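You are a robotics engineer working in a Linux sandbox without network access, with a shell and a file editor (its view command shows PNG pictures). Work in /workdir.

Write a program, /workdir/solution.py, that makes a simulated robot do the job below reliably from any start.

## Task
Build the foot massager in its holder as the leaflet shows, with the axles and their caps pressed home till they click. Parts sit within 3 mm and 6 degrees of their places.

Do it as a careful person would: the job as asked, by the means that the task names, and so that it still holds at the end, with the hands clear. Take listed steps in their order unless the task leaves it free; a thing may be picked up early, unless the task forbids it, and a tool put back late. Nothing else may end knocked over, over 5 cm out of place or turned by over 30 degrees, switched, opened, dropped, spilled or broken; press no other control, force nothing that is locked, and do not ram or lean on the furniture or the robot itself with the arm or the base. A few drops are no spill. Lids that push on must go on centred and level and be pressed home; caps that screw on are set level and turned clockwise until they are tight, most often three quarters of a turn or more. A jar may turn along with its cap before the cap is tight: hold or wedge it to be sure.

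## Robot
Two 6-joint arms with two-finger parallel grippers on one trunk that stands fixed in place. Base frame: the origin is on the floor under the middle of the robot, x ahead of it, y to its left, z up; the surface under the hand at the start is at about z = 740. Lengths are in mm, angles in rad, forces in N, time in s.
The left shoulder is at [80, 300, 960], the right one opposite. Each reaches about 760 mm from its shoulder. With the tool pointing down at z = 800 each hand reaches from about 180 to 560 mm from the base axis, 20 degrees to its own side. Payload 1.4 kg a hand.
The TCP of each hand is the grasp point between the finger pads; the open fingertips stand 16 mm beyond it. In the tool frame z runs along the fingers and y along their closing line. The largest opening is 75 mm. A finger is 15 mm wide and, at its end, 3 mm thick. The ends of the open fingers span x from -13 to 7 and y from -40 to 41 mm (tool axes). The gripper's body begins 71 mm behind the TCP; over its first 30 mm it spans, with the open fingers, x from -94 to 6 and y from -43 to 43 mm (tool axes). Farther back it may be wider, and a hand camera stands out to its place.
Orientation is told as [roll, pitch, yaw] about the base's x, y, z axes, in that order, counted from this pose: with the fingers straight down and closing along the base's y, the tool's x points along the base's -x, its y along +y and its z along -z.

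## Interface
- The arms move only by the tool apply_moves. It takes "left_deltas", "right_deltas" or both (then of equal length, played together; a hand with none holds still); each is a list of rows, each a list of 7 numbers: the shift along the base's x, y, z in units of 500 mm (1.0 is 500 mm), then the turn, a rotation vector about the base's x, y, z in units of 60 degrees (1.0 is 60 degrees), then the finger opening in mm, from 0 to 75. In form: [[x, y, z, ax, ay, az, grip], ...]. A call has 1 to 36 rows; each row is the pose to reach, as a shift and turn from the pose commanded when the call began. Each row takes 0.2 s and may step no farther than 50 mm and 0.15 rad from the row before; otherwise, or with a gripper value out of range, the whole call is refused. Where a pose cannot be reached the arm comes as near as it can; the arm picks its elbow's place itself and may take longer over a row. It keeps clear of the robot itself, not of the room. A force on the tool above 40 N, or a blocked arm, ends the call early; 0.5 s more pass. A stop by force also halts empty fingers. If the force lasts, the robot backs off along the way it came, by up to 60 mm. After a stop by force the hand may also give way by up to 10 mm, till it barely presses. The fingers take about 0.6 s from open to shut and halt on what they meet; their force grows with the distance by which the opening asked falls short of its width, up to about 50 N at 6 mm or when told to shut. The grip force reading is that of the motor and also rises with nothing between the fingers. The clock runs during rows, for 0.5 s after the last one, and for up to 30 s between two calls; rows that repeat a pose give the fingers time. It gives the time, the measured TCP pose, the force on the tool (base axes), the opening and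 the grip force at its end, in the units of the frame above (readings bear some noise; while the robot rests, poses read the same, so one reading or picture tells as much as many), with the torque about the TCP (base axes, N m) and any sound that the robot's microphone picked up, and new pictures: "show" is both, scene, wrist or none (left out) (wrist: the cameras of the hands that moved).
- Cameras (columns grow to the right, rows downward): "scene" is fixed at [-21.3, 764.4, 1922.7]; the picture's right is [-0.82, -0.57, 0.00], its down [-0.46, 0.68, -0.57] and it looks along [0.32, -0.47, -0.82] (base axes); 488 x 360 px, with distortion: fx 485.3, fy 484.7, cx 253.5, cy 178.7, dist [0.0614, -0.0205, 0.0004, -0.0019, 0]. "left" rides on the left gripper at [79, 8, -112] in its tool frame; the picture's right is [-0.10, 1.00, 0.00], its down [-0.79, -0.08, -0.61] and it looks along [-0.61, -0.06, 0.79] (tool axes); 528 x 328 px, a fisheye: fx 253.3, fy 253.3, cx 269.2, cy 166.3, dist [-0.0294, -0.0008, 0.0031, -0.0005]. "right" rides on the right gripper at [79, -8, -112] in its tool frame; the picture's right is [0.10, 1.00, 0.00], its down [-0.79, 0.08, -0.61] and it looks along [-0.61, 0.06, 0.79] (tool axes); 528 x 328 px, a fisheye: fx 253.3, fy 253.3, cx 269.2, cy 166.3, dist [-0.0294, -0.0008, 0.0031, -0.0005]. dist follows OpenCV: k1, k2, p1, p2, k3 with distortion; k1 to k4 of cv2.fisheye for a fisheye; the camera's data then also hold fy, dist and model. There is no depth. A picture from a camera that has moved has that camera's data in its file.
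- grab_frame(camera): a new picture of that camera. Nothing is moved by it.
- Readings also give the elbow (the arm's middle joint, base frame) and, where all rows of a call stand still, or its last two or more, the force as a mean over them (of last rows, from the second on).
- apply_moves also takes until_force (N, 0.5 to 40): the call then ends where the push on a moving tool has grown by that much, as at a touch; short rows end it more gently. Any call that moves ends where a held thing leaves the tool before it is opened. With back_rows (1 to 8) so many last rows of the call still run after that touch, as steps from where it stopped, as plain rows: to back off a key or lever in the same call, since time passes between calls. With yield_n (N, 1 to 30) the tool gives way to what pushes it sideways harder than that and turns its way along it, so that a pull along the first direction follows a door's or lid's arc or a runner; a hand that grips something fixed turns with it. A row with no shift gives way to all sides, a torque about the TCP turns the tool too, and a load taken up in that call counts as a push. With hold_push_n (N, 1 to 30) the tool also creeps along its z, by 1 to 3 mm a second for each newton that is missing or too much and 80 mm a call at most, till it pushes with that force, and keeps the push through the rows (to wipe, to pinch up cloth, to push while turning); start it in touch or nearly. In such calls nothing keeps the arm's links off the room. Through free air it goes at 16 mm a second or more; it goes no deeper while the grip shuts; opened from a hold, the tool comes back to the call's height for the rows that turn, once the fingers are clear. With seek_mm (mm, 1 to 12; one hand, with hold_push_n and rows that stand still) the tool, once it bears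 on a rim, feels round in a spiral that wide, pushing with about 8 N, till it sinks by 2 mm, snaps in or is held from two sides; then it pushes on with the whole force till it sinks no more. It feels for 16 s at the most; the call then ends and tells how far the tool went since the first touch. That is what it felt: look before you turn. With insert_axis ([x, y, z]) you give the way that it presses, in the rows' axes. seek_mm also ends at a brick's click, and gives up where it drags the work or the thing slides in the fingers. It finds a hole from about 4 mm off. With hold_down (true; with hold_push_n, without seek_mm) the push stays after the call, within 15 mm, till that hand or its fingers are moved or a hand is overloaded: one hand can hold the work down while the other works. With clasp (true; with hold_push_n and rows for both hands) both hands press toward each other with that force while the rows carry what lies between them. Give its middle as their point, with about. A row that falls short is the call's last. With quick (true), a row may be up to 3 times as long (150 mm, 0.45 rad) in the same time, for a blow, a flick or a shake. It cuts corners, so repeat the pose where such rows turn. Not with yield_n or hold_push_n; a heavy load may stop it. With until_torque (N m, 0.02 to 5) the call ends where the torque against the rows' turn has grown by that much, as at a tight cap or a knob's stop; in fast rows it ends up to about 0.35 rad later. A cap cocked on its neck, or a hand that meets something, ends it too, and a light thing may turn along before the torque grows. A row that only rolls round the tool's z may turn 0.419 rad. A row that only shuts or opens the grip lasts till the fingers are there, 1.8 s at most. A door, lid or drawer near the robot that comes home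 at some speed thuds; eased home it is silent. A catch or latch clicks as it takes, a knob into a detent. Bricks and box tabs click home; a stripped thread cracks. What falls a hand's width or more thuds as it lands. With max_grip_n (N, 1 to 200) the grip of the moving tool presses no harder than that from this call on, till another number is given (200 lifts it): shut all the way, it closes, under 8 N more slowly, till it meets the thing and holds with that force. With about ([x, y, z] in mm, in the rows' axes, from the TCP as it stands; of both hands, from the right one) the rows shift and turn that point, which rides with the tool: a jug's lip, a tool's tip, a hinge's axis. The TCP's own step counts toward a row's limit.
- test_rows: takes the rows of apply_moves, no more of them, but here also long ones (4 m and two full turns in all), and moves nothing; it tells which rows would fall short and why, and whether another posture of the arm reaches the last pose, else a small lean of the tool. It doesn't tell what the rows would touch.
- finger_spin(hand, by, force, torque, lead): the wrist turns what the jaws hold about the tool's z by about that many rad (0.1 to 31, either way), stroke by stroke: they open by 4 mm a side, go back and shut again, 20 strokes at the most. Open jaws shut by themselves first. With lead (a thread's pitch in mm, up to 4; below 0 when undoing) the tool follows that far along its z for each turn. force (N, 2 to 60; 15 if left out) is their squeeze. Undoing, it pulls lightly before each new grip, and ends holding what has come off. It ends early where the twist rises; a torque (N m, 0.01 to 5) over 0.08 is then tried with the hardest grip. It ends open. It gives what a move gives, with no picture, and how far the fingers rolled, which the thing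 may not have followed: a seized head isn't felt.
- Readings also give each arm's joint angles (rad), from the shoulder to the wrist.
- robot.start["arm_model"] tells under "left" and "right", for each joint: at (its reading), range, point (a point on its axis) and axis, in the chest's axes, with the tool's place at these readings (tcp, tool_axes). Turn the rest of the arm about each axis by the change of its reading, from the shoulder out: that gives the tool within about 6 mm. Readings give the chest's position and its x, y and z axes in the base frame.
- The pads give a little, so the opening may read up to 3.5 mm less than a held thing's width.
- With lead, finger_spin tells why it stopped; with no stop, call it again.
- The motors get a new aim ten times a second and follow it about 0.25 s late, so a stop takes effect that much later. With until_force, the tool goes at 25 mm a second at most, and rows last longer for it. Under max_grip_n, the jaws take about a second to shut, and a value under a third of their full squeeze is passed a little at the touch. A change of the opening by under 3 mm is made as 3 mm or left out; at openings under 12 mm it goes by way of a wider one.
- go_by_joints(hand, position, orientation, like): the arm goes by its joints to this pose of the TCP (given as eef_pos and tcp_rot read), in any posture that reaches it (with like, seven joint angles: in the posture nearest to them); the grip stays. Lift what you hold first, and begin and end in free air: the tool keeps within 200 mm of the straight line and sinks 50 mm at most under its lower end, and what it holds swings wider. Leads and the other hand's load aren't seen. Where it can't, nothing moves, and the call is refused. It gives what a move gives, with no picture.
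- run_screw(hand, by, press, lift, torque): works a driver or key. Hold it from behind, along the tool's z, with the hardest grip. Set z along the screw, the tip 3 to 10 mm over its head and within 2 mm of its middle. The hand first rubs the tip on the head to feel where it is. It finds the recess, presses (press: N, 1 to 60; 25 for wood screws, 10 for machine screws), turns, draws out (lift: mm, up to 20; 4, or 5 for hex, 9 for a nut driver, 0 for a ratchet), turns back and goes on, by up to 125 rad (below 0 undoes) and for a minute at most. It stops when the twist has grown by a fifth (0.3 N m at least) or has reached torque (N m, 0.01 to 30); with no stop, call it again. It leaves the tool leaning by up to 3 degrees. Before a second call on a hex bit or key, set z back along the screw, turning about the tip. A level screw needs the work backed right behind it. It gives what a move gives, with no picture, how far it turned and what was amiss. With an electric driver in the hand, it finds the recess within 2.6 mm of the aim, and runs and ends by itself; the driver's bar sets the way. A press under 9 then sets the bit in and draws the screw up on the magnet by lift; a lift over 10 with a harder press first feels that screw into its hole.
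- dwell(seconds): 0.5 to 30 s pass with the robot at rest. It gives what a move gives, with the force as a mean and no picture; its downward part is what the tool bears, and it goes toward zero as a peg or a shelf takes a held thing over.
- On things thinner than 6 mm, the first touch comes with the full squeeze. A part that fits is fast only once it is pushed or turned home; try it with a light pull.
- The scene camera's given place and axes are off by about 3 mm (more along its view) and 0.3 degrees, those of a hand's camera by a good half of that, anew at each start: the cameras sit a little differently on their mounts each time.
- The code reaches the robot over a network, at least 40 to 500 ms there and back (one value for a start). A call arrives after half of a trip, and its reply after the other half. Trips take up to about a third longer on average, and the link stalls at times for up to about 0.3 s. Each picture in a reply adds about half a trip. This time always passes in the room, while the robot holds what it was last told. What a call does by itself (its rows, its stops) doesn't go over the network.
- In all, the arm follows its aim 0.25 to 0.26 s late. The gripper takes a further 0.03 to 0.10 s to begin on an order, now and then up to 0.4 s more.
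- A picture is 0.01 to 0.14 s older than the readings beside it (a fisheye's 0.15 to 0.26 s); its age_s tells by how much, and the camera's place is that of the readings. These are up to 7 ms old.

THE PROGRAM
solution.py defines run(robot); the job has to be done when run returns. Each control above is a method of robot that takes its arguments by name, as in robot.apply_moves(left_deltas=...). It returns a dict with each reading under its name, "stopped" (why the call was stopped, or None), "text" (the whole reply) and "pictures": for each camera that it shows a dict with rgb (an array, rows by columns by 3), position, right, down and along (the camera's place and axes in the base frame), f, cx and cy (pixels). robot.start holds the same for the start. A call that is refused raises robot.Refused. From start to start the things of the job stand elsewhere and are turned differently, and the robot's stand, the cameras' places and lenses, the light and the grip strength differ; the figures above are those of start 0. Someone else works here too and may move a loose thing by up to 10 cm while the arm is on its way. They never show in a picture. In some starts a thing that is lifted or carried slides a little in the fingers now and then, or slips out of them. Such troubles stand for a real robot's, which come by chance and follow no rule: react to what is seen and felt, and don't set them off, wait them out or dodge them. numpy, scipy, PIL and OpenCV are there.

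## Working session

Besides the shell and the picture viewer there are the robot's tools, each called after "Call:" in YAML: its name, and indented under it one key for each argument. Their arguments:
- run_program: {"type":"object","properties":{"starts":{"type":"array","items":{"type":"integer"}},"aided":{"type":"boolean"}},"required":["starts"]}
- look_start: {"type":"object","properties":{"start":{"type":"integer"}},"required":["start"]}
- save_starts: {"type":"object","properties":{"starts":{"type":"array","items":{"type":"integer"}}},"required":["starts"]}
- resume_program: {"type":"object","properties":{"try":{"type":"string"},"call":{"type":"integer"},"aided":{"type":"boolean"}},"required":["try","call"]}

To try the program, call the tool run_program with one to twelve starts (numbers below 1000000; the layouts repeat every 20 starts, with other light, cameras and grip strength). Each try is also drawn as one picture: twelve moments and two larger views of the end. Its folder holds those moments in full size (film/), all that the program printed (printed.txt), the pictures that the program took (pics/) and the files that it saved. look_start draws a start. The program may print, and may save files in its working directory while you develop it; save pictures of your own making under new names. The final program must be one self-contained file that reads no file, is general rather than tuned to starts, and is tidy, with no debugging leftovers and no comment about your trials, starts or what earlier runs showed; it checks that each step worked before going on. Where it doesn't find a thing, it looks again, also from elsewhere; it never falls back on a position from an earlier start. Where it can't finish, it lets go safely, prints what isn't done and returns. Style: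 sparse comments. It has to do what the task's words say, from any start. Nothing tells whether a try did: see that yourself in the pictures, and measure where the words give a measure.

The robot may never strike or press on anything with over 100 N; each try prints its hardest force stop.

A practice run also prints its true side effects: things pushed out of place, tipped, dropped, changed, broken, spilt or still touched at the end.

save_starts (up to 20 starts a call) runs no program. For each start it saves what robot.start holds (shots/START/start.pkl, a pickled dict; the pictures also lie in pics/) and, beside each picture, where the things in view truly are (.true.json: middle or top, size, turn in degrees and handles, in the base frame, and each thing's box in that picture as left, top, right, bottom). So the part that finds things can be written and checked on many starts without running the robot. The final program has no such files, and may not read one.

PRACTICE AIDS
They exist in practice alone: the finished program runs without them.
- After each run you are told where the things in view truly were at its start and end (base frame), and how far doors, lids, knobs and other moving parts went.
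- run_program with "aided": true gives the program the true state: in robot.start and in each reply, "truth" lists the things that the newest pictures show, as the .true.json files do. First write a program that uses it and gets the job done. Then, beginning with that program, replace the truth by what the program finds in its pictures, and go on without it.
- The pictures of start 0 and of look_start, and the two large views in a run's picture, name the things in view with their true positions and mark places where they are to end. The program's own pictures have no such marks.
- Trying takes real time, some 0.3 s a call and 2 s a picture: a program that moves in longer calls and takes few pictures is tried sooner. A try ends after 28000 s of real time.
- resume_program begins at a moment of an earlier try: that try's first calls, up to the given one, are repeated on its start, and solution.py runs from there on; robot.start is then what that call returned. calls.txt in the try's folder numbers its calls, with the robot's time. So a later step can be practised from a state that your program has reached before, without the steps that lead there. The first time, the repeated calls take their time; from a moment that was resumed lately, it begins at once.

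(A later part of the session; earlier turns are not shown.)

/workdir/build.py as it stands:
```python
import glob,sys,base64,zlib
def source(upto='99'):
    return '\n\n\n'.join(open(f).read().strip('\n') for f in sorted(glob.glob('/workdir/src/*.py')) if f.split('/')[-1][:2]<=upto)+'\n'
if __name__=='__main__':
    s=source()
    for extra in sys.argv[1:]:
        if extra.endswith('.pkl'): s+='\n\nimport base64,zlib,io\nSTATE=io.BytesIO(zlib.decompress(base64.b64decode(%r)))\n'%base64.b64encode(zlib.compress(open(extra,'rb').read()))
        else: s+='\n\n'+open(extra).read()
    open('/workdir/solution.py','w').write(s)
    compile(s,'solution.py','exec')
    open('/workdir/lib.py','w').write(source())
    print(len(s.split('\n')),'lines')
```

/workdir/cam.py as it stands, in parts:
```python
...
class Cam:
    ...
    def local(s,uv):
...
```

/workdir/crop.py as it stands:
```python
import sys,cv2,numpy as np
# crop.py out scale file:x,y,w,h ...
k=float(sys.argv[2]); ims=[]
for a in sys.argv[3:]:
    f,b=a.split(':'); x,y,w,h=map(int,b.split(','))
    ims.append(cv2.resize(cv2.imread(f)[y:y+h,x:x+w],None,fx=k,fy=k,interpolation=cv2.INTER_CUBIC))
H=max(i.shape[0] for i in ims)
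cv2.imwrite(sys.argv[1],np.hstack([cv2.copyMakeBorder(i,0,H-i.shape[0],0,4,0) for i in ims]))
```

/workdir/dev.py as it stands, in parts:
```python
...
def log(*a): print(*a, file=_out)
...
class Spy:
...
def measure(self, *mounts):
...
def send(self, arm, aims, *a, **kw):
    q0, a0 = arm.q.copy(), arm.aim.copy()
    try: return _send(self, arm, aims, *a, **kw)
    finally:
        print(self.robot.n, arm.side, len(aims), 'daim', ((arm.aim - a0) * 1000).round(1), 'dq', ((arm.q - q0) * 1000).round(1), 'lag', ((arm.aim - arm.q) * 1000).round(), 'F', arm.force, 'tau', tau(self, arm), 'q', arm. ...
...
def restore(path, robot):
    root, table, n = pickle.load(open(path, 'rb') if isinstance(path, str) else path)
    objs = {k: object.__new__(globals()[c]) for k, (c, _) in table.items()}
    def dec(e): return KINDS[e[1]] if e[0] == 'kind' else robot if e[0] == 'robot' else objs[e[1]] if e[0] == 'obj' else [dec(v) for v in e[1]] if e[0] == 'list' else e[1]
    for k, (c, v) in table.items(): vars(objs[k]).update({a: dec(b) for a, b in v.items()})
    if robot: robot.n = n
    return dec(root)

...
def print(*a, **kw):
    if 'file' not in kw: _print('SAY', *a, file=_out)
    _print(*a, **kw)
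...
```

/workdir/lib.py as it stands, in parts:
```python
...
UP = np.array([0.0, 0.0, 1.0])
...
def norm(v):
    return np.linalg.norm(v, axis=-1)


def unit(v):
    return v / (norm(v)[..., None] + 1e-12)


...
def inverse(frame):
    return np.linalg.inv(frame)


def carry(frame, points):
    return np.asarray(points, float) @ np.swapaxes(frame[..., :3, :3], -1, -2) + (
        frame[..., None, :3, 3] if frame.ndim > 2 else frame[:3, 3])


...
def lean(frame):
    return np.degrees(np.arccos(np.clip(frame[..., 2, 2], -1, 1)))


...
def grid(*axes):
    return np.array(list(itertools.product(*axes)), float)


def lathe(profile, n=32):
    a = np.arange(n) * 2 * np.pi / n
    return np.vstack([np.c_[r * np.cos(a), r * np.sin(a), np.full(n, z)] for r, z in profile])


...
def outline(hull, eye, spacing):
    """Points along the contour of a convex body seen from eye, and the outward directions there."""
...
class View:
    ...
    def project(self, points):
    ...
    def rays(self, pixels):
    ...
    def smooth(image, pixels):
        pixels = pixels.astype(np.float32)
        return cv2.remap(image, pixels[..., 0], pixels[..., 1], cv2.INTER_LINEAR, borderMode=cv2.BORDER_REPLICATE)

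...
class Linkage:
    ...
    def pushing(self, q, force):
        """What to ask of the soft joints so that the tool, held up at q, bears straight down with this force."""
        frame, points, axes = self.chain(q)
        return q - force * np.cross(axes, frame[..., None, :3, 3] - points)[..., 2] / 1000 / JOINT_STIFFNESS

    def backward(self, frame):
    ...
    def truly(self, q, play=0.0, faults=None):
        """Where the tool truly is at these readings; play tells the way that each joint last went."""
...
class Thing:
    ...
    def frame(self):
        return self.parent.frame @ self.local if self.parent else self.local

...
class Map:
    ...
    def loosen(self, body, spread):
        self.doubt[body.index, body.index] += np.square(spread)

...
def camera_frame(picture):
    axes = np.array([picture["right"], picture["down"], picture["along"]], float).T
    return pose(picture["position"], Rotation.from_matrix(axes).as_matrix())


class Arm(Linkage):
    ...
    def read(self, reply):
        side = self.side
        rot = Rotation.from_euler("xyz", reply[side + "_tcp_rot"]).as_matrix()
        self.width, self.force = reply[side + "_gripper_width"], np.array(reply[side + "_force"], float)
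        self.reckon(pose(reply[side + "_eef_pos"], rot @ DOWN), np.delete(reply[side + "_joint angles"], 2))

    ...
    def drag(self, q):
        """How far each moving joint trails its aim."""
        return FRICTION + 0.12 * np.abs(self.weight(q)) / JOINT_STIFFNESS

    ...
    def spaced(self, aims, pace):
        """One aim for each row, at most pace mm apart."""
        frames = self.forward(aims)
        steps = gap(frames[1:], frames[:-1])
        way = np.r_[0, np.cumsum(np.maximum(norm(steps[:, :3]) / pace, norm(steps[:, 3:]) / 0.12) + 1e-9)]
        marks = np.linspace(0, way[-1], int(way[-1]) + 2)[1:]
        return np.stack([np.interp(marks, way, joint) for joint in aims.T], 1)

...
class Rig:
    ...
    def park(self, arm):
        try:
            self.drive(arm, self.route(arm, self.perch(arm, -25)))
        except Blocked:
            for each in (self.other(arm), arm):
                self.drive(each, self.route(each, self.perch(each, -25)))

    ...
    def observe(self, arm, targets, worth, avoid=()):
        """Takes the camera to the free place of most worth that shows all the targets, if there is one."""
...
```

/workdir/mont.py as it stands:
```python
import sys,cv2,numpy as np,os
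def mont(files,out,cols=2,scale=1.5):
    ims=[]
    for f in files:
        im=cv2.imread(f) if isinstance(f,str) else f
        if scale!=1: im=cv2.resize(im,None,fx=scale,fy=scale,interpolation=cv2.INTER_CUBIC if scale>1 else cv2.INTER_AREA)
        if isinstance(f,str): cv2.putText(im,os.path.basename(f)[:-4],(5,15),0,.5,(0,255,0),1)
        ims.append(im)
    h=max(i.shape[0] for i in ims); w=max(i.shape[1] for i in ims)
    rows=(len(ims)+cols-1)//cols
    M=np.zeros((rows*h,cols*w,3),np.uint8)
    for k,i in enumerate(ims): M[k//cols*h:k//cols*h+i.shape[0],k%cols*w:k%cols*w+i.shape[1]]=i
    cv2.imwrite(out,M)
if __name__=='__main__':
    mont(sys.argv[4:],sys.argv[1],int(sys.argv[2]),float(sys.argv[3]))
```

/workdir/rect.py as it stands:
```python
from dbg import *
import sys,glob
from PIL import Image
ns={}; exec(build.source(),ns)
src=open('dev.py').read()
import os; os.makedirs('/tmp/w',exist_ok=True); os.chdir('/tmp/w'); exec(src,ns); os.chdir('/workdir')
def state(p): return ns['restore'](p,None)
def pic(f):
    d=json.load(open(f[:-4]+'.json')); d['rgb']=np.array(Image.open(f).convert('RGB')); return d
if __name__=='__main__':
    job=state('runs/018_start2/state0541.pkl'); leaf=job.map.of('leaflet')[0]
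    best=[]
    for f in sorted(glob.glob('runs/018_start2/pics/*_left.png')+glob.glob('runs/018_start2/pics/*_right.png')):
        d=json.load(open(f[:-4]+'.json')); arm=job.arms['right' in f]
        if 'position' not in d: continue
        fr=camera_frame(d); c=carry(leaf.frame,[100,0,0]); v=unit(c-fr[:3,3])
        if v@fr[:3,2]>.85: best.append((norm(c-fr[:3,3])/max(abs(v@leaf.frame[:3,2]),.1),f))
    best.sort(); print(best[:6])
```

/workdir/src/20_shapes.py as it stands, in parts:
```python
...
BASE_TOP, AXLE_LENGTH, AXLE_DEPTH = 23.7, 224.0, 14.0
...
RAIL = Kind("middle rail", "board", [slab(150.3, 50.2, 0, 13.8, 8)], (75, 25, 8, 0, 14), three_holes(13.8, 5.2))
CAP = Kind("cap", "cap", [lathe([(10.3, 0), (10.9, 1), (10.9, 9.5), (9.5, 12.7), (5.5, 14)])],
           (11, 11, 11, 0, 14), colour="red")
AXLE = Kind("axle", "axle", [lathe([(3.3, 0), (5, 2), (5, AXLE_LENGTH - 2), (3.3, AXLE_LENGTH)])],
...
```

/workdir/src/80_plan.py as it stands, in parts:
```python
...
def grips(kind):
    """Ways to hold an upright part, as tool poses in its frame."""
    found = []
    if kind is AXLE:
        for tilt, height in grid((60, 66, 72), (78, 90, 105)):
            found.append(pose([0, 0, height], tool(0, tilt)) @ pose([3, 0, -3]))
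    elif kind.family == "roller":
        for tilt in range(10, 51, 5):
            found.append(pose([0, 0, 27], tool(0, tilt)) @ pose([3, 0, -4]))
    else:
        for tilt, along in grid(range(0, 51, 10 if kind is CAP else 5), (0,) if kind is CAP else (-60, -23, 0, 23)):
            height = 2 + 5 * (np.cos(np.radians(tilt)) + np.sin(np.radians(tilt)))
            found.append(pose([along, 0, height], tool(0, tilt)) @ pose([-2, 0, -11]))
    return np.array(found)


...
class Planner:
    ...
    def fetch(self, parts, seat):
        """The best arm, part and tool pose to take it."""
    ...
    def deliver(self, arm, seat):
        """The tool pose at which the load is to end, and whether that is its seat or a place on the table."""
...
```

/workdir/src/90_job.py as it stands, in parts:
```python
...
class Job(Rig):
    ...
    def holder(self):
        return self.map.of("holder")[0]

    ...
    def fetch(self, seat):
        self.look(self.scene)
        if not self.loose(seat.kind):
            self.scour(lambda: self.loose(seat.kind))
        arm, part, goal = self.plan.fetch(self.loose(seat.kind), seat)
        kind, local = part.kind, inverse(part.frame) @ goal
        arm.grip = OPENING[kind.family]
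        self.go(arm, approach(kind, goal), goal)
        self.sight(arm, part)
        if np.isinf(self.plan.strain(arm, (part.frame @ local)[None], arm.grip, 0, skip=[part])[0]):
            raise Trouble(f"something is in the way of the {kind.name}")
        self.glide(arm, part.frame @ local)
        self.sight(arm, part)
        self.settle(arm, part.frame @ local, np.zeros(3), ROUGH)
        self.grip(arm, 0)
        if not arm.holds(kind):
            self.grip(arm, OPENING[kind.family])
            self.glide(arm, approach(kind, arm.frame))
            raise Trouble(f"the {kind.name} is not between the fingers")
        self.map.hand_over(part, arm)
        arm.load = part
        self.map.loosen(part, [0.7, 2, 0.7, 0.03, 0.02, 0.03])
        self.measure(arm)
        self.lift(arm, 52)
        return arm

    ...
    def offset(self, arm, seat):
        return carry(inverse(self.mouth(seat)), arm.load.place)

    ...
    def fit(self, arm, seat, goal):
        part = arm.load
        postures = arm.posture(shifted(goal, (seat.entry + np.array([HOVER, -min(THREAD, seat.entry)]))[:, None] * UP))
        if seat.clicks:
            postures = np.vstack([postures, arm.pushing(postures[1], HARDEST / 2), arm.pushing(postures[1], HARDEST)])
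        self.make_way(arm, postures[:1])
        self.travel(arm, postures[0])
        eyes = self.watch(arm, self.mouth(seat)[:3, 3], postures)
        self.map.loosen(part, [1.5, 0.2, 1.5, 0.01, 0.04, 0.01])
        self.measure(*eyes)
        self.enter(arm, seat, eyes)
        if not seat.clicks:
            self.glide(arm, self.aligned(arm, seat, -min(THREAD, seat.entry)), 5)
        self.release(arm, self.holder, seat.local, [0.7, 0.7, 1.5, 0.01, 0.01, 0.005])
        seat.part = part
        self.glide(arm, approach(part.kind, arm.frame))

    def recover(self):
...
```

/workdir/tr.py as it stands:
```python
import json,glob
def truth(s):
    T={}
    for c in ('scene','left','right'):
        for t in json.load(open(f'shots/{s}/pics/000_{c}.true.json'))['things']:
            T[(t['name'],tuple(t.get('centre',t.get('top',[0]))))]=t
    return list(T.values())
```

```bash
cd /workdir && ls runs/020_start2 | tr '\n' ' '; cat runs/020_start2/log.txt | cut -c1-400 | tail -40; cat runs/020_start2/printed.txt | tail -20
```

```text
calls.txt film film.png log.txt moves.txt o542_scene.jpg o544_right.jpg o546_right.jpg o550_right.jpg o557_left.jpg o557_right.jpg o561_left.jpg o561_right.jpg pics printed.txt pulses.txt shade.txt solution.py state0541.pkl state0589.pkl CHECKPOINT 541 clock 922.3 wall 0 cpu 0
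  look #542 scene moved [ 0.1 -0.   0. ] 0.01deg sup 99590000000800008000400  0.3s
PLAN #542 the cap at 200 mm over hole 3 right [ 386. -272.  740.] [ 0.23  0.6  -0.77]
  look #544 right moved [ 0.5 -1.5  0.8] 0.12deg sup 09090000000900009000190  0.2s
  look #546 right moved [-0.4 -0.6  0.3] 0.06deg sup 06090000000500006000090  0.2s
  settle #548 2 2 calls [ 8.7 -1.3  1.2  0.  -1.9  0.3] -> [ 0.1 -1.2 -0.2 -0.1  0.4  0.1]
  look #550 right moved [-1.1  0.3 -0.3] 0.18deg sup 09090000000800007000090 load [ 8.1 -1.3 17.8] [-36.1  -0.4 -44.1] 0.74 0.2s
  width 20.6 in hand [ 8.15 -1.27 17.8 ] [-0.63 -0.01 -0.77]
  look #557 right moved [0.4 0.9 0.6] 0.27deg sup 90900006000080340 load [ 7.9 -1.3 17.4] [-32.9  -0.1 -46.6] 0.85 0.4s
  look #557 left moved [0.7 0.3 0.5] 0.16deg sup 909000060000000800340  0.4s
  look #561 right moved [ 0.2 -0.8  0.1] 0.07deg sup 90930009004300990840 load [ 7.8 -1.4 17.3] [-32.4   0.2 -46.9] 0.93 0.4s
  look #561 left moved [0.4 0.  0.7] 0.12deg sup 909300090043000990840  0.5s
  settle #563 2 2 calls [ 0.8  0.3 -0.  -0.2  0.9  0. ] -> [ 0.3  0.3 -0.5 -0.1  0.6  0.5]
  dipped #564 [ 0.5  0.  -7.1] F [-1.8 -2.1  0.5]
3:-9.0/3 4:-9.0/2 5:-9.1/4 6:-9.2/5 7:-9.7/6 8:-9.9/6 10:-10.2/8 12:-10.9/10 15:-11.7/13 20:-13.2/19 10:-10.4/9 0:-9.5/-2 -2:-5.7/-2 -4:-5.4/-2 -5:-4.4/-3 -6:3.4/-1 0:1.2/1 4:-0.4/4 8:-1.3/11 12:-2.1/13 16:-4.5/17 8:-2.2/9 [ 4.38 -3.84 -2.16] 1.330157725179652
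CHECKPOINT 589 clock 999.4 wall 401 cpu 6
Traceback (most recent call last):
  File "solution.py", line 1707, in run
    arm = job.fetch(seat)
  File "solution.py", line 1662, in outer
    if before: before(self, *a)
               ~~~~~~^^^^^^^^^^
  File "solution.py", line 1667, in <lambda>
    wrap(Job, 'fetch', before=lambda j, seat: checkpoint(j), after=lambda j, arm, seat: log('  width', arm.width, 'in hand', arm.load.local[:3, 3], arm.load.local[:3, 2]))
                                              ~~~~~~~~~~^^^
  File "solution.py", line 1650, in checkpoint
    pickle.dump((root, table, job.robot.n), open('state%04d.pkl' % job.robot.n, 'wb'))
    ~~~~~~~~~~~^^^^^^^^^^^^^^^^^^^^^^^^^^^^^^^^^^^^^^^^^^^^^^^^^^^^^^^^^^^^^^^^^^^^^^^
AttributeError: Can't get local object 'run.<locals>.press'

SAY FAILED Can't get local object 'run.<locals>.press'
FAILED Can't get local object 'run.<locals>.press'
```

```bash
cd /workdir && python3 mont.py v/a.png 2 0.75 runs/020_start2/o561_left.jpg runs/020_start2/o561_right.jpg runs/021_start2/o139_left.jpg runs/021_start2/o139_right.jpg; ls runs/020_start2/pics runs/019_start2/pics runs/021_start2/pics | tr '\n' ' '; cat runs/019_start2/log.txt | cut -c1-300 | tail -30
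```

```text
runs/019_start2/pics: 596_left.json 596_left.png 597_scene.json 597_scene.png 599_right.json 599_right.png 601_right.json 601_right.png 606_right.json 606_right.png 612_right.json 612_right.png 613_left.json 613_left.png 616_right.json 616_right.png 617_left.json 617_left.png 621_right.json 621_right.png 622_left.json 622_left.png 625_right.json 625_right.png 630_left.json 630_left.png 631_right.json 631_right.png 632_right.json 632_right.png 635_left.json 635_left.png 636_right.json 636_right.png 640_right.json 640_right.png 642_right.json 642_right.png 644_right.json 644_right.png 646_right.json 646_right.png 648_right.json 648_right.png 650_right.json 650_right.png 652_right.json 652_right.png 654_right.json 654_right.png 656_right.json 656_right.png 658_right.json 658_right.png 661_left.json 661_left.png 662_right.json 662_right.png 663_right.json 663_right.png  runs/020_start2/pics: 597_left.json 597_left.png 598_scene.json 598_scene.png 600_right.json 600_right.png 602_right.json 602_right.png 606_right.json 606_right.png 612_right.json 612_right.png 613_left.json 613_left.png 616_right.json 616_right.png 617_left.json 617_left.png  runs/021_start2/pics: 137_left.json 137_left.png 138_scene.json 138_scene.png 140_right.json 140_right.png 142_right.json 142_right.png 148_right.json 148_right.png 155_right.json 155_right.png 156_left.json 156_left.png 159_right.json 159_right.png 160_left.json 160_left.png 168_right.json 168_right.png 169_left.json 169_left.png 185_right.json 185_right.png released [('end board', [378.0, 50.0, 955.0], [150.0, 50.0, 18.0], 0, [946.0, 964.0])] 16
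[0. 0. 0.]
released [('end board', [378.0, 50.0, 955.0], [150.0, 50.0, 18.0], 0, [946.0, 964.0])] 16
  look #580 left moved [0.1 0.2 0.4] 0.05deg sup 909600070000000490540  0.4s
  look #580 right moved [ 1.2  1.7 -0.1] 0.34deg sup 90960007000000490540  0.4s
  settle #582 2 2 calls [-0.5 -1.6  1.1  0.4 -0.3 -0. ] -> [ 0.9  0.   0.4  0.1 -0.4 -0.1]
push 4 [-1.75 -0.07  0.35] [2.4 3.8 7.4] 
push [('end board', [378.0, 50.0, 955.0], [150.0, 50.0, 18.0], 0, [946.0, 964.0])] 16
push 8 [-1.53 -0.05 -0.39] [-0.2 -0.7  6.5] 
push [('end board', [378.0, 50.0, 955.0], [150.0, 50.0, 18.0], 0, [946.0, 964.0])] 16
push 12 [-1.7  -0.45 -1.46] [-1.1 -1.6  8.9] 
push [('end board', [378.0, 50.0, 955.0], [150.0, 50.0, 18.0], 0, [946.0, 964.0])] 16
push 16 [-1.35 -1.96 -2.28] [-0.8 -0.6 15. ] 
push [('end board', [379.0, 50.0, 955.0], [150.0, 50.0, 18.0], 0, [946.0, 964.0])] 16
push 20 [-2.42 -2.6  -4.98] [ 0.7  0.8 19.7] 
push [('end board', [379.0, 50.0, 955.0], [150.0, 50.0, 18.0], 0, [946.0, 964.0])] 16
push 24 [-3.   -3.14 -5.88] [ 0.9  1.5 23. ] 
push [('end board', [379.0, 50.0, 955.0], [150.0, 50.0, 18.0], 0, [946.0, 964.0])] 16
push 28 [ -2.45  -3.88 -11.58] [ 0.7  0.6 26. ] 
push [('end board', [379.0, 50.0, 955.0], [150.0, 50.0, 18.0], 0, [946.0, 964.0])] 16
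push 32 [ -3.14  -4.   -12.5 ] [-0.9  0.3 28.1] 
push [('end board', [379.0, 50.0, 955.0], [150.0, 50.0, 18.0], 0, [946.0, 964.0])] 16
push 36 [ -3.55  -4.04 -12.96] [ 0.6  2.6 34.1] 
push [('end board', [379.0, 50.0, 955.0], [150.0, 50.0, 18.0], 0, [946.0, 964.0])] 16
push 40 [ -3.64  -4.51 -14.1 ] [ 0.6  0.5 36.4] 
push [('end board', [379.0, 50.0, 955.0], [150.0, 50.0, 18.0], 0, [946.0, 964.0])] 16
  look #606 left moved [0.  0.1 0.2] 0.05deg sup 909000040000000000040  0.4s
  look #606 right moved [-1.7 -0.1  0.3] 0.17deg sup 9090000400000000040  0.4s
[0.7  0.22 0.44]
end [('end board', [379.0, 50.0, 955.0], [150.0, 50.0, 18.0], 0, [946.0, 964.0])] 16
```

View /workdir/v/a.png

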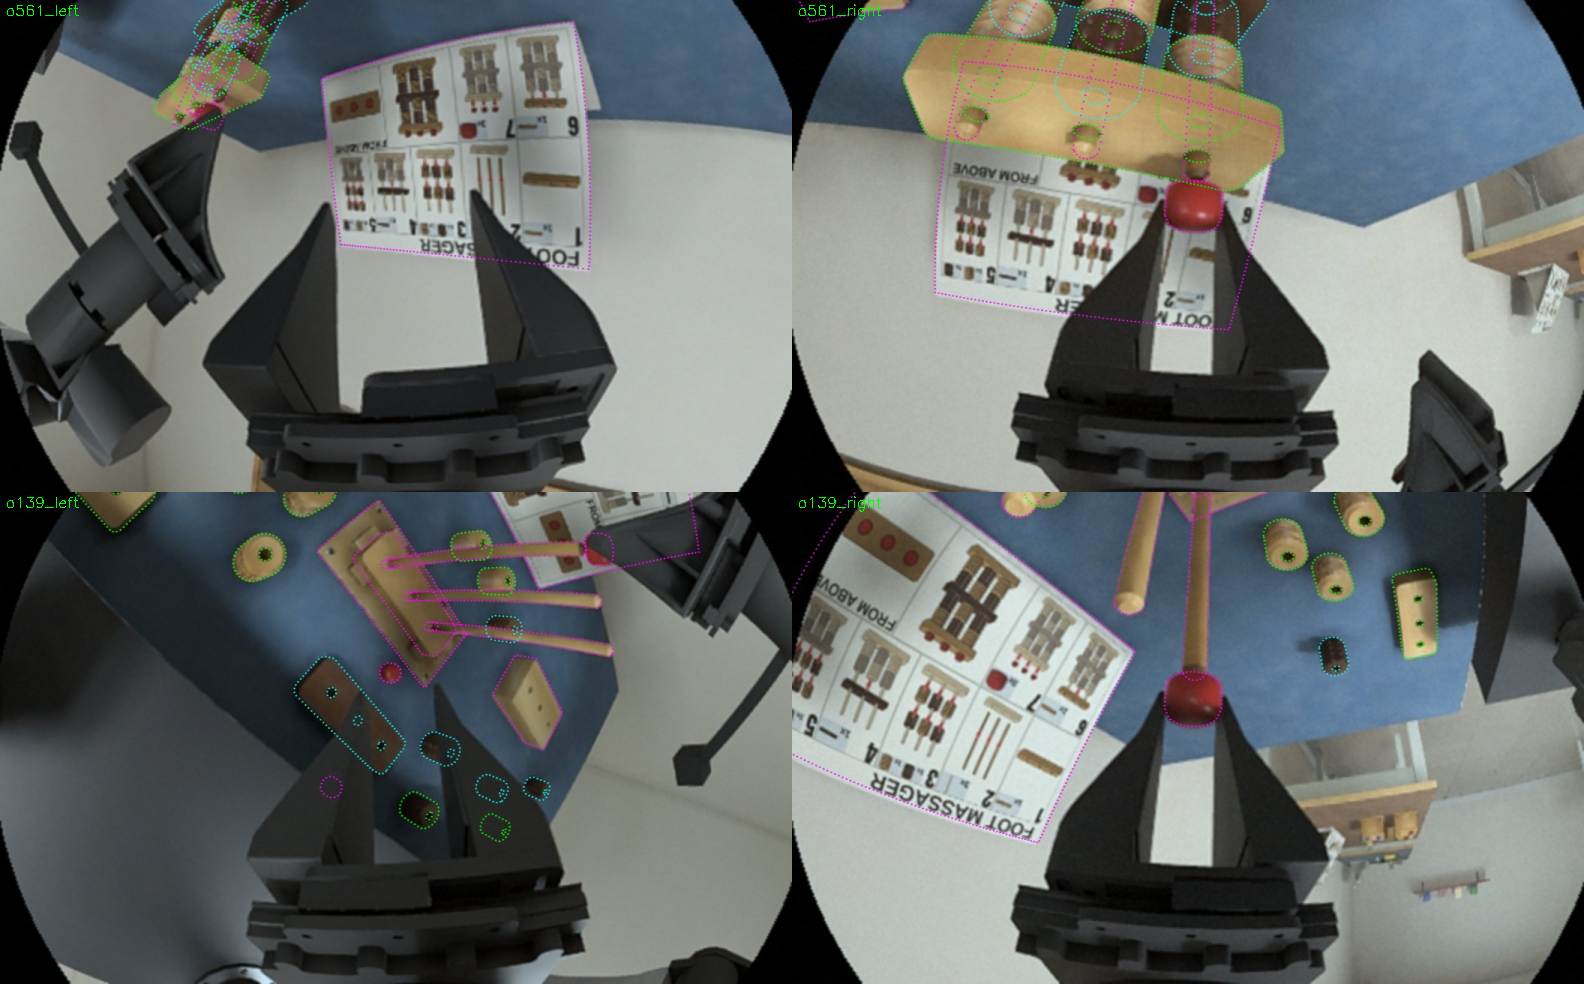

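```bash
cd /workdir && python3 crop.py v/a.png 6 runs/021_start2/pics/142_right.png:230,105,80,80 runs/021_start2/pics/168_right.png:230,100,80,80 runs/021_start2/pics/185_right.png:230,100,80,80 && python3 crop.py v/b.png 6 runs/020_start2/pics/616_right.png:230,95,80,80 runs/019_start2/pics/636_right.png:225,60,90,80 runs/019_start2/pics/663_right.png:225,60,90,80; python3 - <<'E'
import json,glob
for f in sorted(glob.glob('/workdir/shots/*/pics/*.true.json'))[:60]:
    d=json.load(open(f))
    L=d if isinstance(d,list) else d.get('things',d)
    for t in L:
        if 'cap' in str(t.get('name','')): print(f[-40:],t); break
E
```

```text
(no output)
```

View /workdir/v/a.png

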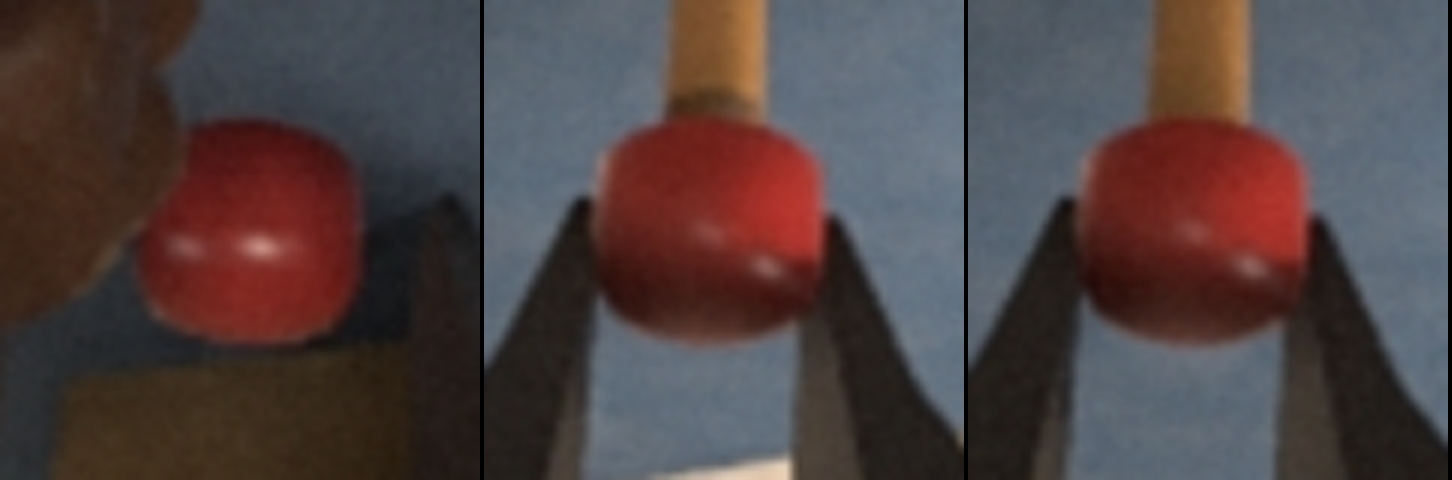

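View /workdir/v/b.png

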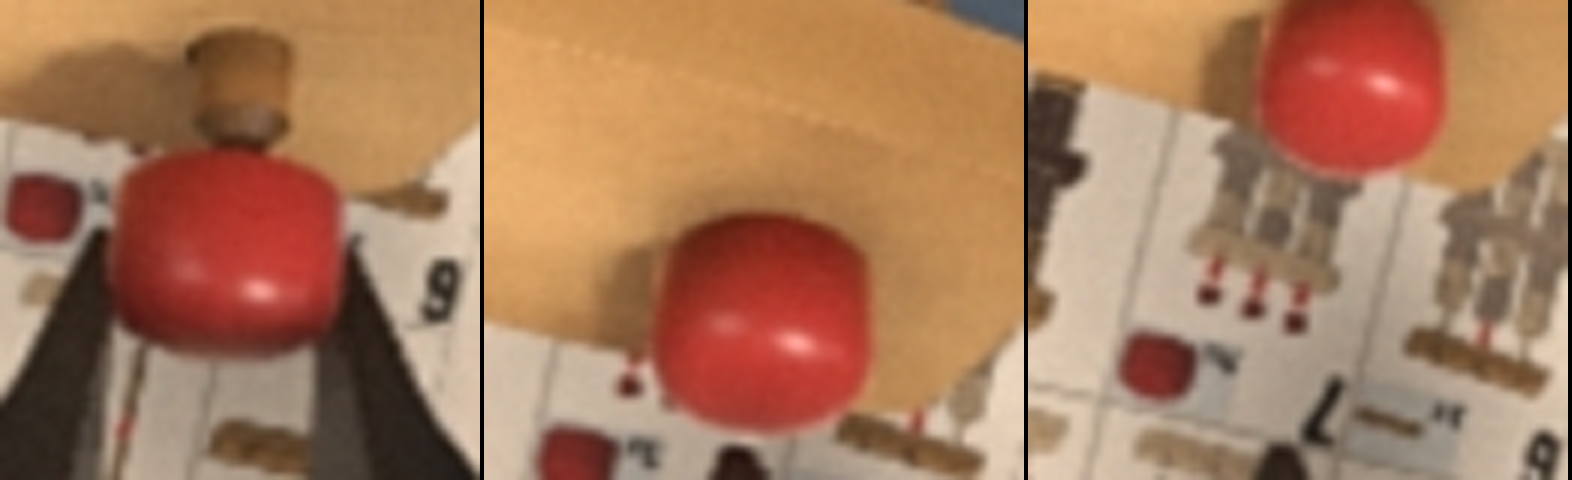

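```bash
cd /workdir; grep -rhoE '"name": "[^"]*cap[^"]*"[^}]*' shots/*/pics/*.true.json start0/pics/*.json 2>/dev/null | head -5; grep -rh -i "cap" runs/0*/printed.txt | cut -c1-200 | head; cat dbg.py; ls shots | tr '\n' ' '; ls shots/2/pics
```

```text
  look #5 scene moved [0.  0.2 2.3] 0.09deg sup 993599999999905656 +axl +axl +axl +axl +hol +kno +kno +kno +kno +kno +rib +kno +rib +cap +cap +rib +rib +rib 1.9s
  look #7 left moved [ 7.8  3.2 -3. ] 2.70deg sup 900099999999993999999 +mid +rib +cap 1.1s
{'holder': 1, 'stand': 1, 'board': 2, 'roller': 12, 'cap': 3, 'axle': 3}
cap [332.5  52.7 740. ] 2.1 0.0 seen 3 shade 0.00
cap [ 421.4 -347.2  740. ] -2.2 0.0 seen 6 shade 0.00
cap [270.   47.4 740.1] 2.2 0.0 seen 4 shade 0.00
  look #5 scene moved [ 0.  -0.2  4. ] 0.09deg sup 999999999998888999998 +end +hol +mid +axl +axl +axl +axl +rib +kno +kno +rib +cap +cap +kno +kno +rib +kno +rib +rib +rib +rib 2.6s
  look #7 left moved [1.9 1.1 5.6] 6.16deg sup 99900009999899999099 +cap 1.0s
{'holder': 1, 'stand': 1, 'board': 2, 'roller': 12, 'cap': 3, 'axle': 3}
FAILED the cap at 200 mm over hole 3 could not be fitted
import sys,pickle,json,time,importlib,types
import numpy as np, cv2
import build
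L=types.ModuleType('lib'); sys.modules['lib']=L
exec(compile(build.source(),'lib.py','exec'),L.__dict__); open('/workdir/lib.py','w').write(build.source())
from lib import *
from mont import mont
from tr import truth
np.set_printoptions(precision=2,suppress=True,linewidth=200)
def shot(s): return pickle.load(open(f'/workdir/shots/{s}/start.pkl','rb'))
def overlay(M,view,k=2,arms=True):
    M.stage(view)
    im=cv2.resize(np.clip(view.rgb[...,::-1],0,255).astype(np.uint8),None,fx=k,fy=k,interpolation=cv2.INTER_CUBIC)
    def poly(h,c):
        p=view.project(outline(h,view.eye,0.005)[0]); cv2.polylines(im,[np.rint(((p+.5)*k-.5)*8).astype(np.int32)],True,c,1,cv2.LINE_AA,3)
    for t in view.things:
        c=(0,255,0) if t.kind in (RIBBED,END) else (255,255,0) if t.kind in (KNOBBED,RAIL) else (255,0,255)
        if t.clash>.15: c=(0,0,255)
        for h in t.hulls()+[carry(t.frame,h) for h in t.kind.holes]: poly(h,c)
    if arms:
        cs,_=cv2.findContours(cv2.resize(view.robot,None,fx=k,fy=k,interpolation=0),cv2.RETR_LIST,cv2.CHAIN_APPROX_SIMPLE); cv2.drawContours(im,cs,-1,(0,200,255),1)
    return im
def masks(view):
    im=np.zeros(view.shape+(3,),np.uint8); im[view.blue]=(200,80,0); im[view.white]=(255,255,255); im[view.wood]=(0,160,200); im[view.red]=(0,0,255); return im
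def setup(st):
    M=Map(); A={s:Arm(s,st) for s in ('left','right')}
    for a in A.values(): M.add(a,np.r_[FAULT_SPREAD,WOBBLE]); M.arms.append(a)
    S=M.add(Thing(None,camera_frame(st['pictures']['scene'])),[4,4,4,.006,.006,.006])
    return M,A,S
def rests(kind):
    if kind is HOLDER: return standing(0,0,np.radians([86,90,94]),0)
    if kind.family in('board','stand'): return standing(0,0,np.radians(np.arange(0,180,5)),0)
    return [np.eye(4)]
0 1 10 11 12 13 14 15 16 17 18 19 2 3 4 5 6 7 8 9 000_left.json
000_left.png
000_left.true.json
000_right.json
000_right.png
000_right.true.json
000_scene.json
000_scene.png
000_scene.true.json
```

```bash
cd /workdir && cat > an11.py <<'E'
from rect import *
from scipy.optimize import least_squares
data=[]
for st,files in (('runs/021_start2/state0110.pkl',['021_start2/pics/%d_right.png'%k for k in (140,148,155,168)]),('runs/020_start2/state0541.pkl',['020_start2/pics/%d_right.png'%k for k in (600,606,616)]+['019_start2/pics/%d_right.png'%k for k in (625,631,636,640,662,663)])):
    job=state(st); arm=job.arms[1]
    for f in files:
        d=pic('runs/'+f); rd=camera_frame(d)@inverse(arm.camera); q=arm.backward(rd)
        v=ns['View'](d,arm,arm.camera); v.frame=arm.truly(q)@arm.camera
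        rgb=v.rgb; red=(rgb[...,0]-rgb[...,1])/(rgb[...,0]+rgb[...,1]+12)
        n,lab,stt,cen=cv2.connectedComponentsWithStats((red>0.3).astype(np.uint8))
        k=[i for i in range(1,n) if stt[i,4]>250]
        if not k: print(f,'none'); continue
        i=min(k,key=lambda i:norm(cen[i]-[268,120])); c=cen[i]
        a=np.linspace(0,2*np.pi,60,endpoint=False); w=np.c_[np.cos(a),np.sin(a)]
        hull=cv2.convexHull(np.argwhere(lab==i)[:,::-1].astype(np.int32)); m=np.zeros(v.shape,np.uint8); cv2.fillPoly(m,[hull],1)
        rs=np.arange(3,35,.1); line=c+rs[None,:,None]*w[:,None]
        r0=rs[(v.smooth(m.astype(np.float32),line)>.5).sum(1)-1]
        col=np.stack([v.smooth(np.ascontiguousarray(rgb[...,j]),line) for j in range(3)],-1)
        g=norm(col[:,10:]-col[:,:-10])*(np.abs(rs[5:-5]-r0[:,None])<1.8)
        r=rs[5:-5][g.argmax(1)]; ok=g.max(1)>12
        px=(c+r[:,None]*w)[ok]; data.append((f,v,px,c))
def prof(p):
    b,h1,H,t,h2=p; s=np.linspace(0,np.pi/2,5)
    return [(11-b+b*np.sin(x),h1-h1*np.cos(x)) for x in s]+[(11-t+t*np.cos(x),H-h2+h2*np.sin(x)) for x in s]
def res(x,out=False):
    hull=lathe(prof(x[:5]),48); R=[]
    for k,(f,v,px,c) in enumerate(data):
        pts=v.project(outline(hull+x[5+3*k:8+3*k],v.eye,0.001)[0]); 
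        ang=np.arctan2(*(pts-c).T[::-1]); o=np.argsort(ang)
        R.append(norm(px-c)-np.interp(np.arctan2(*(px-c).T[::-1]),ang[o],norm(pts-c)[o],period=2*np.pi))
    return R if out else np.concatenate(R)
x0=[1,1,16,4,4]
for f,v,px,c in data:
    size=np.ptp(px[:,0]); x0+=list(v.eye+v.rays(c)*22*253/size-[0,0,8])
s=least_squares(res,x0,loss='soft_l1',f_scale=.3,diff_step=None,x_scale=1,jac='3-point' )
print(s.x[:5],prof(s.x[:5]))
for k,((f,v,px,c),r) in enumerate(zip(data,res(s.x,True))):
    p=s.x[5+3*k:8+3*k]; print(f,len(px),'rms %.2f'%r.std(),'at',p.round(1),'elev %.0f'%np.degrees(np.arcsin(unit(v.eye-p)[2])),'in tool',carry(inverse(v.frame@inverse(v.offset)),p).round(1))
E
python3 an11.py
```

```text
[ 0.49 11.14 13.87  1.78  3.47] [(np.float64(10.506007933276155), np.float64(0.0)), (np.float64(10.69505051293116), np.float64(0.848192372721174)), (np.float64(10.855313073508944), np.float64(3.2636398910208992)), (np.float64(10.962397092945265), np.float64(6.878612566324324)), (np.float64(11.0), np.float64(11.142763578625406)), (np.float64(11.0), np.float64(10.40153533127375)), (np.float64(10.864802151466042), np.float64(11.729367736769305)), (np.float64(10.479791252731918), np.float64(12.85504969535889)), (np.float64(9.903581722997409), np.float64(13.607206333179606)), (np.float64(9.223896239812198), np.float64(13.871328620440153))]
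021_start2/pics/140_right.png 60 rms 0.35 at [ 392.3 -272.1  738.9] elev 41 in tool [19.   2.8 60.6]
021_start2/pics/148_right.png 46 rms 0.63 at [ 385.6 -274.6  739.9] elev 31 in tool [ 6.4 -1.5 18.6]
021_start2/pics/155_right.png 44 rms 0.81 at [378.  104.1 995.8] elev 33 in tool [ 4.2 -1.2 22.8]
021_start2/pics/168_right.png 42 rms 0.52 at [382.  101.5 976.4] elev 32 in tool [ 4.3 -1.3 22.8]
020_start2/pics/600_right.png 60 rms 0.31 at [ 388.  -267.9  738.7] elev 35 in tool [32.5 -4.9 55.8]
020_start2/pics/606_right.png 56 rms 0.58 at [ 387.2 -270.   739.9] elev 21 in tool [ 8.5 -1.5 18.1]
020_start2/pics/616_right.png 59 rms 0.77 at [381.1  98.5 978.3] elev 25 in tool [ 6.8 -1.5 20.7]
019_start2/pics/625_right.png 58 rms 0.65 at [381.9  99.  960.2] elev 27 in tool [ 6.2 -1.2 22.9]
019_start2/pics/631_right.png 60 rms 0.39 at [383.2  98.2 959.6] elev 40 in tool [30.6  1.4 60.5]
019_start2/pics/636_right.png 60 rms 0.37 at [382.   99.6 963.3] elev 32 in tool [15.9 -0.  33.4]
019_start2/pics/640_right.png 60 rms 0.67 at [382.1  99.4 961.4] elev 32 in tool [11.6  1.2 33.9]
019_start2/pics/662_right.png 60 rms 0.29 at [386.8  98.2 959.1] elev 42 in tool [32.3  4.  70.8]
019_start2/pics/663_right.png 60 rms 0.38 at [387.5  98.8 958.8] elev 42 in tool [31.8  4.4 71.6]
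```

```bash
cd /workdir && python3 - <<'E'
import re
p='src/20_shapes.py'; s=open(p).read()
s=s.replace('''[lathe([(10.3, 0), (10.9, 1), (10.9, 9.5), (9.5, 12.7), (5.5, 14)])],
           (11, 11, 11, 0, 14), colour="red")''','''[lathe([(10.3, 0), (10.8, 3), (10.9, 10.3), (10.3, 12.6), (9, 13.8), (4, 15)])],
           (11, 11, 11, 0, 15), colour="red")''')
open(p,'w').write(s)
p='src/80_plan.py'; s=open(p).read()
s=s.replace("height = 2 + 5 * (np.cos","height = (4 if kind is CAP else 2) + 5 * (np.cos")
open(p,'w').write(s)
p='src/90_job.py'; s=open(p).read()
s=s.replace("self.map.loosen(part, [0.7, 2, 0.7, 0.03, 0.02, 0.03])","self.map.loosen(part, np.r_[0.7, 2, 0.7, np.array([0.03, 0.02, 0.03]) * (kind is not CAP)])")
s=s.replace("self.map.loosen(part, [1.5, 0.2, 1.5, 0.01, 0.04, 0.01])","self.map.loosen(part, np.r_[1.5, 0.2, 1.5, np.array([0.01, 0.04, 0.01]) * (seat.kind is not CAP)])")
open(p,'w').write(s)
E
cat > exp8.py <<'E'
def dip(job, arm, seat, rate):
    out = []
    aim = arm.q.copy(); aim[1] += arm.drag(arm.q)[1]; z0 = job.offset(arm, seat)[2]
    for depth in (0, 2, 4, 6, 8, 10):
        a = aim.copy(); a[1] -= (z0 + depth) / rate[2]
        job.send(arm, arm.spaced(np.array([arm.aim, a]), 2))
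        out.append('%d:%.1f/%.0f%s' % (depth, job.offset(arm, seat)[2], arm.force[2], job.robot.last.get('heard', '')))
    log('D', ' '.join(out), job.offset(arm, seat), lean(arm.load.frame))
def press(job, arm, seat):
    job.sounds = ''
    start = arm.q.copy(); out = []
    for force in (4, 8, 12, 16, 20, 25):
        job.send(arm, arm.spaced(np.array([arm.aim, arm.pushing(start, force)]), 10), rest=1)
        out.append('%d:%.1f/%.0f%s' % (force, job.offset(arm, seat)[2], arm.force[2], job.robot.last.get('heard', '')))
        if job.clicked: break
    job.send(arm, arm.spaced(np.array([arm.aim, (arm.q + start) / 2]), 15))
    log('P #%d' % job.robot.n, ' '.join(out), job.offset(arm, seat), lean(arm.load.frame))
    job.measure(arm)
    log('  then', job.offset(arm, seat), lean(arm.load.frame))
    return True
Job.press = press
Job.dip = dip
def run(robot):
    import traceback
    job = restore(STATE, Spy(robot))
    for seat in job.steps[-1][::-1]:
        try:
            arm = job.fetch(seat)
            goal, fits = job.plan.deliver(arm, seat)
            job.fit(arm, seat, goal)
        except Exception as e:
            log(traceback.format_exc()); print('FAILED', e)
            job.recover()
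    top = carry(job.holder.frame, (BASE_TOP + 210) * UP)
    arm = job.arms[1]
    job.park(job.arms[0])
    def worth(eyes): return -np.abs(norm(eyes - top) - 150) / 50 - np.abs(eyes[:, 2] - top[2]) / 15 - np.abs(eyes[:, 1] - top[1]) / 100
    job.observe(arm, top + grid((0,), (-50, 50), (0,)), worth)
    for seat in job.steps[-1]:
        if seat.part: job.map.loosen(seat.part, [1, 1, 3, .0, .0, 0])
    job.measure(arm)
    for seat in job.steps[-1]:
        if seat.part: log(seat.part.local[:3, 3] - seat.local[:3, 3])
E
python3 build.py dev.py runs/018_start2/state0541.pkl exp8.py
```

```text
1743 lines
```

Call:
resume_program:
  try: "018_start2"
  call: 541

```text
start 2: the program crashed; ended at 1032 s after 65 calls; force stops 0; side effects: fm cap2 is still touched; fm cheek is still touched; picture: runs/022_start2/film.png
truly, at the start (base frame, mm): ribbed roller middle [277.0, 190.0, 761.0], turned 111.0 degrees; knobbed roller middle [214.0, -158.0, 761.0], turned -95.0 degrees; ribbed roller middle [509.0, -26.0, 761.0], turned -156.0 degrees; knobbed roller middle [317.0, -273.0, 761.0], turned -161.0 degrees; ribbed roller middle [323.0, 265.0, 761.0], turned -100.0 degrees; knobbed roller middle [291.0, -122.0, 761.0], turned -23.0 degrees; middle rail middle [242.0, -3.0, 747.0], turned -91.0 degrees; knobbed roller middle [393.0, -406.0, 761.0], turned -62.0 degrees; ribbed roller middle [498.0, 39.0, 761.0], turned -167.0 degrees; knobbed roller middle [480.0, -89.0, 761.0], turned -10.0 degrees; ribbed roller middle [278.0, -350.0, 761.0], turned -133.0 degrees; knobbed roller middle [353.0, 404.0, 761.0], turned 93.0 degrees; ribbed roller middle [355.0, 207.0, 761.0], turned -2.0 degrees; end board middle [230.0, 378.0, 749.0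], turned -90.0 degrees; wooden axle middle [462.0, -192.0, 860.0], turned -85.0 degrees; wooden axle middle [466.0, -240.0, 860.0], turned -85.0 degrees
truly, at the end (base frame, mm): ribbed roller middle [381.0, 90.0, 791.0], turned 128.0 degrees; knobbed roller middle [379.0, 90.0, 937.0], turned 4.0 degrees; ribbed roller middle [383.0, 59.0, 843.0], turned -85.0 degrees; knobbed roller middle [386.0, 15.0, 855.0], turned -157.0 degrees; ribbed roller middle [375.0, 135.0, 925.0], turned -81.0 degrees; knobbed roller middle [384.0, 46.0, 803.0], turned -5.0 degrees; middle rail middle [381.0, 68.0, 870.0], turned -86.0 degrees; knobbed roller middle [383.0, 33.0, 909.0], turned -1.0 degrees; ribbed roller middle [387.0, 2.0, 815.0], turned -157.0 degrees; knobbed roller middle [379.0, 103.0, 831.0], turned 53.0 degrees; ribbed roller middle [381.0, 46.0, 949.0], turned 74.0 degrees; knobbed roller middle [377.0, 121.0, 885.0], turned 91.0 degrees; ribbed roller middle [380.0, 77.0, 897.0], turned 16.0 degrees; end board middle [377.0, 101.0, 968.0], turned -86.0 degrees; wooden axle middle [378.0, 114.0, 864.0], turned -86.0 degrees; wooden axle middle [381.0, 70.0, 876.0], turned 58.0 degrees
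FAILED the right arm was stopped (out of reach)
FAILED no cap is within reach
Traceback (most recent call last):
  File "solution.py", line 1727, in run
    arm = job.fetch(seat)
  File "solution.py", line 1663, in outer
    out = inner(self, *a, **kw)
  File "solution.py", line 1377, in fetch
    arm, part, goal = self.plan.fetch(self.loose(seat.kind), seat)
                      ~~~~~~~~~~~~~~~^^^^^^^^^^^^^^^^^^^^^^^^^^^^^
  File "solution.py", line 1663, in outer
    out = inner(self, *a, **kw)
  File "solution.py", line 1290, in fetch
    raise Trouble(f"no {kind.name} is within reach")
<run_path>.Trouble: no cap is within reach

During handling of the above exception, another exception occurred:

Traceback (most recent call last):
  File "solution.py", line 1732, in run
    job.recover()
    ~~~~~~~~~~~^^
  File "solution.py", line 1519, in recover
    self.lift(arm, 40)
    ~~~~~~~~~^^^^^^^^^
  File "solution.py", line 1403, in lift
    self.glide(arm, lifted, 10)
    ~~~~~~~~~~^^^^^^^^^^^^^^^^^
  File "solution.py", line 1016, in glide
    raise Trouble(f"a pose lies beyond the {arm.side} arm")
<run_path>.Trouble: a pose lies beyond the right arm
```

```bash
cd /workdir && cat runs/022_start2/log.txt | cut -c1-330 | grep -v "^    " | head -60
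```

```text
CHECKPOINT 541 clock 922.3 wall 0 cpu 0
  look #542 scene moved [ 0.1 -0.   0. ] 0.01deg sup 99590000000800008000400  0.3s
PLAN #542 the cap at 200 mm over hole 3 right [ 386. -272.  740.] [ 0.23  0.6  -0.77]
  look #544 right moved [ 0.1 -1.4  0.9] 0.12deg sup 08090000000800009000190  0.3s
  look #546 right moved [-0.1 -0.5  0.3] 0.08deg sup 07090000000500008000090  0.2s
  settle #548 2 2 calls [ 4.2 -0.1  1.2 -0.1 -1.1  0.4] -> [-0.2 -1.3  0.1 -0.5  0.3  0. ]
  look #550 right moved [-1.1  0.5 -0.1] 0.18deg sup 06090000000900008000080 load [ 9.8 -1.4 19. ] [-37.1  -0.1 -43.3] 0.88 0.2s
  width 20.5 in hand [ 9.76 -1.36 18.96] [-0.65 -0.   -0.76]
  look #557 right moved [0.3 0.9 0.8] 0.25deg sup 90900006000080440 load [10.  -1.4 18.8] [-37.1  -0.1 -43.3] 0.88 0.4s
  look #557 left moved [0.6 0.2 0.3] 0.09deg sup 909000060000000800440  0.5s
  look #561 right moved [ 1.  -0.9  0. ] 0.07deg sup 9090000900450990940 load [10.2 -1.5 18.6] [-37.1  -0.1 -43.3] 0.97 0.4s
  look #561 left moved [ 0.2 -0.1  0.5] 0.03deg sup 909000090045000990940  0.5s
  settle #565 4 4 calls [ 0.3  0.1  3.   0.2 -0.1  0. ] -> [ 0.5 -0.3  0.6 -0.3  0.1  0.4]
  look #567 right moved [0.3 0.1 0.5] 0.09deg sup 9090000900450890940 load [10.3 -1.5 18.5] [-37.1  -0.1 -43.3] 0.88 0.5s
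  look #567 left moved [ 0.2 -0.   0.4] 0.05deg sup 909000090045000890940  0.5s
  settle #567 0 0 calls [ 0.4 -0.4  0.1 -0.3  0.1  0. ] -> [ 0.4 -0.4  0.1 -0.3  0.1  0. ]
D 0:1.3/-0 2:-3.0/-1 4:-3.0/1 6:-3.6/1 8:-3.6/2 10:-10.3/-0 [  0.49  -0.15 -10.29] 0.8325759185628536
P #580 4:-9.8/6 8:-10.9/10 12:-12.0/13 16:-13.3/16 20:-14.2/18 25:-20.1/20 [  1.76  -0.53 -10.38] 0.7404236368764011
  look #581 right moved [ 0.3 -0.3  0.5] 0.13deg sup 9090020930760690820 load [10.3 -1.5 18.4] [-37.1  -0.1 -43.3] 0.65 0.3s
  then [ 1.47 -0.67 -9.87] 0.7282271399031055
CHECKPOINT 583 clock 984.0 wall 290 cpu 4
  look #584 scene moved [-0.  -0.  -0.1] 0.00deg sup 99390000000000000000400  0.3s
PLAN #584 the cap at 200 mm over hole 2 right [310.   0. 740.] [-0.15  0.09 -0.98]
  look #587 right moved [-2.   0.4 -1.7] 0.17deg sup 9100000009000000000  0.2s
  look #589 right moved [-0.5  0.8  0.7] 0.11deg sup 80000000090000000  0.2s
  settle #590 1 1 calls [ 4.2  4.9  1.   1.2 -0.6 -0.2] -> [ 1.3  2.   0.8  0.4 -0.  -0.1]
  look #592 right moved [-0.8 -0.  -0.1] 0.17deg sup 90000000080000000 load [ 3.8 -1.5 20. ] [ -9.7   0.4 -56.2] 0.86 0.2s
  width 20.8 in hand [ 3.82 -1.48 19.99] [-0.17  0.01 -0.99]
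RELAY to [ 290. -155.  740.]
  look #598 right moved [-0.5  0.5  0.2] 0.14deg sup 6999000500090000500390 load [ 3.8 -1.6 20.1] [ -9.7   0.4 -56.2] 0.95 0.4s
  look #598 left moved [-2.3 -0.3 -0.4] 0.17deg sup 699900050000000050030  0.4s
   #600 ['right hand out of reach, approached as far as the arm can: row 12 (row 12: the arm would meet the other arm; short by 8.0 mm and 0.0 rad)']
Traceback (most recent call last):
  File "solution.py", line 1729, in run
  File "solution.py", line 1504, in fit
  File "solution.py", line 1470, in enter
  File "solution.py", line 1008, in drive
  File "solution.py", line 1627, in send
  File "solution.py", line 992, in send
  File "solution.py", line 988, in order
<run_path>.Trouble: the right arm was stopped (out of reach)

SAY FAILED the right arm was stopped (out of reach)
   #605 ['the right forearm leant on something, up to 6 N', 'the right forearm leant on something, up to 6 N']
CHECKPOINT 605 clock 1031.7 wall 573 cpu 13
  look #606 scene moved [0. 0. 0.] 0.00deg sup 08090000000000000000300  0.3s
Traceback (most recent call last):
  File "solution.py", line 1727, in run
  File "solution.py", line 1663, in outer
  File "solution.py", line 1377, in fetch
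  File "solution.py", line 1663, in outer
  File "solution.py", line 1290, in fetch
<run_path>.Trouble: no cap is within reach

SAY FAILED no cap is within reach
```

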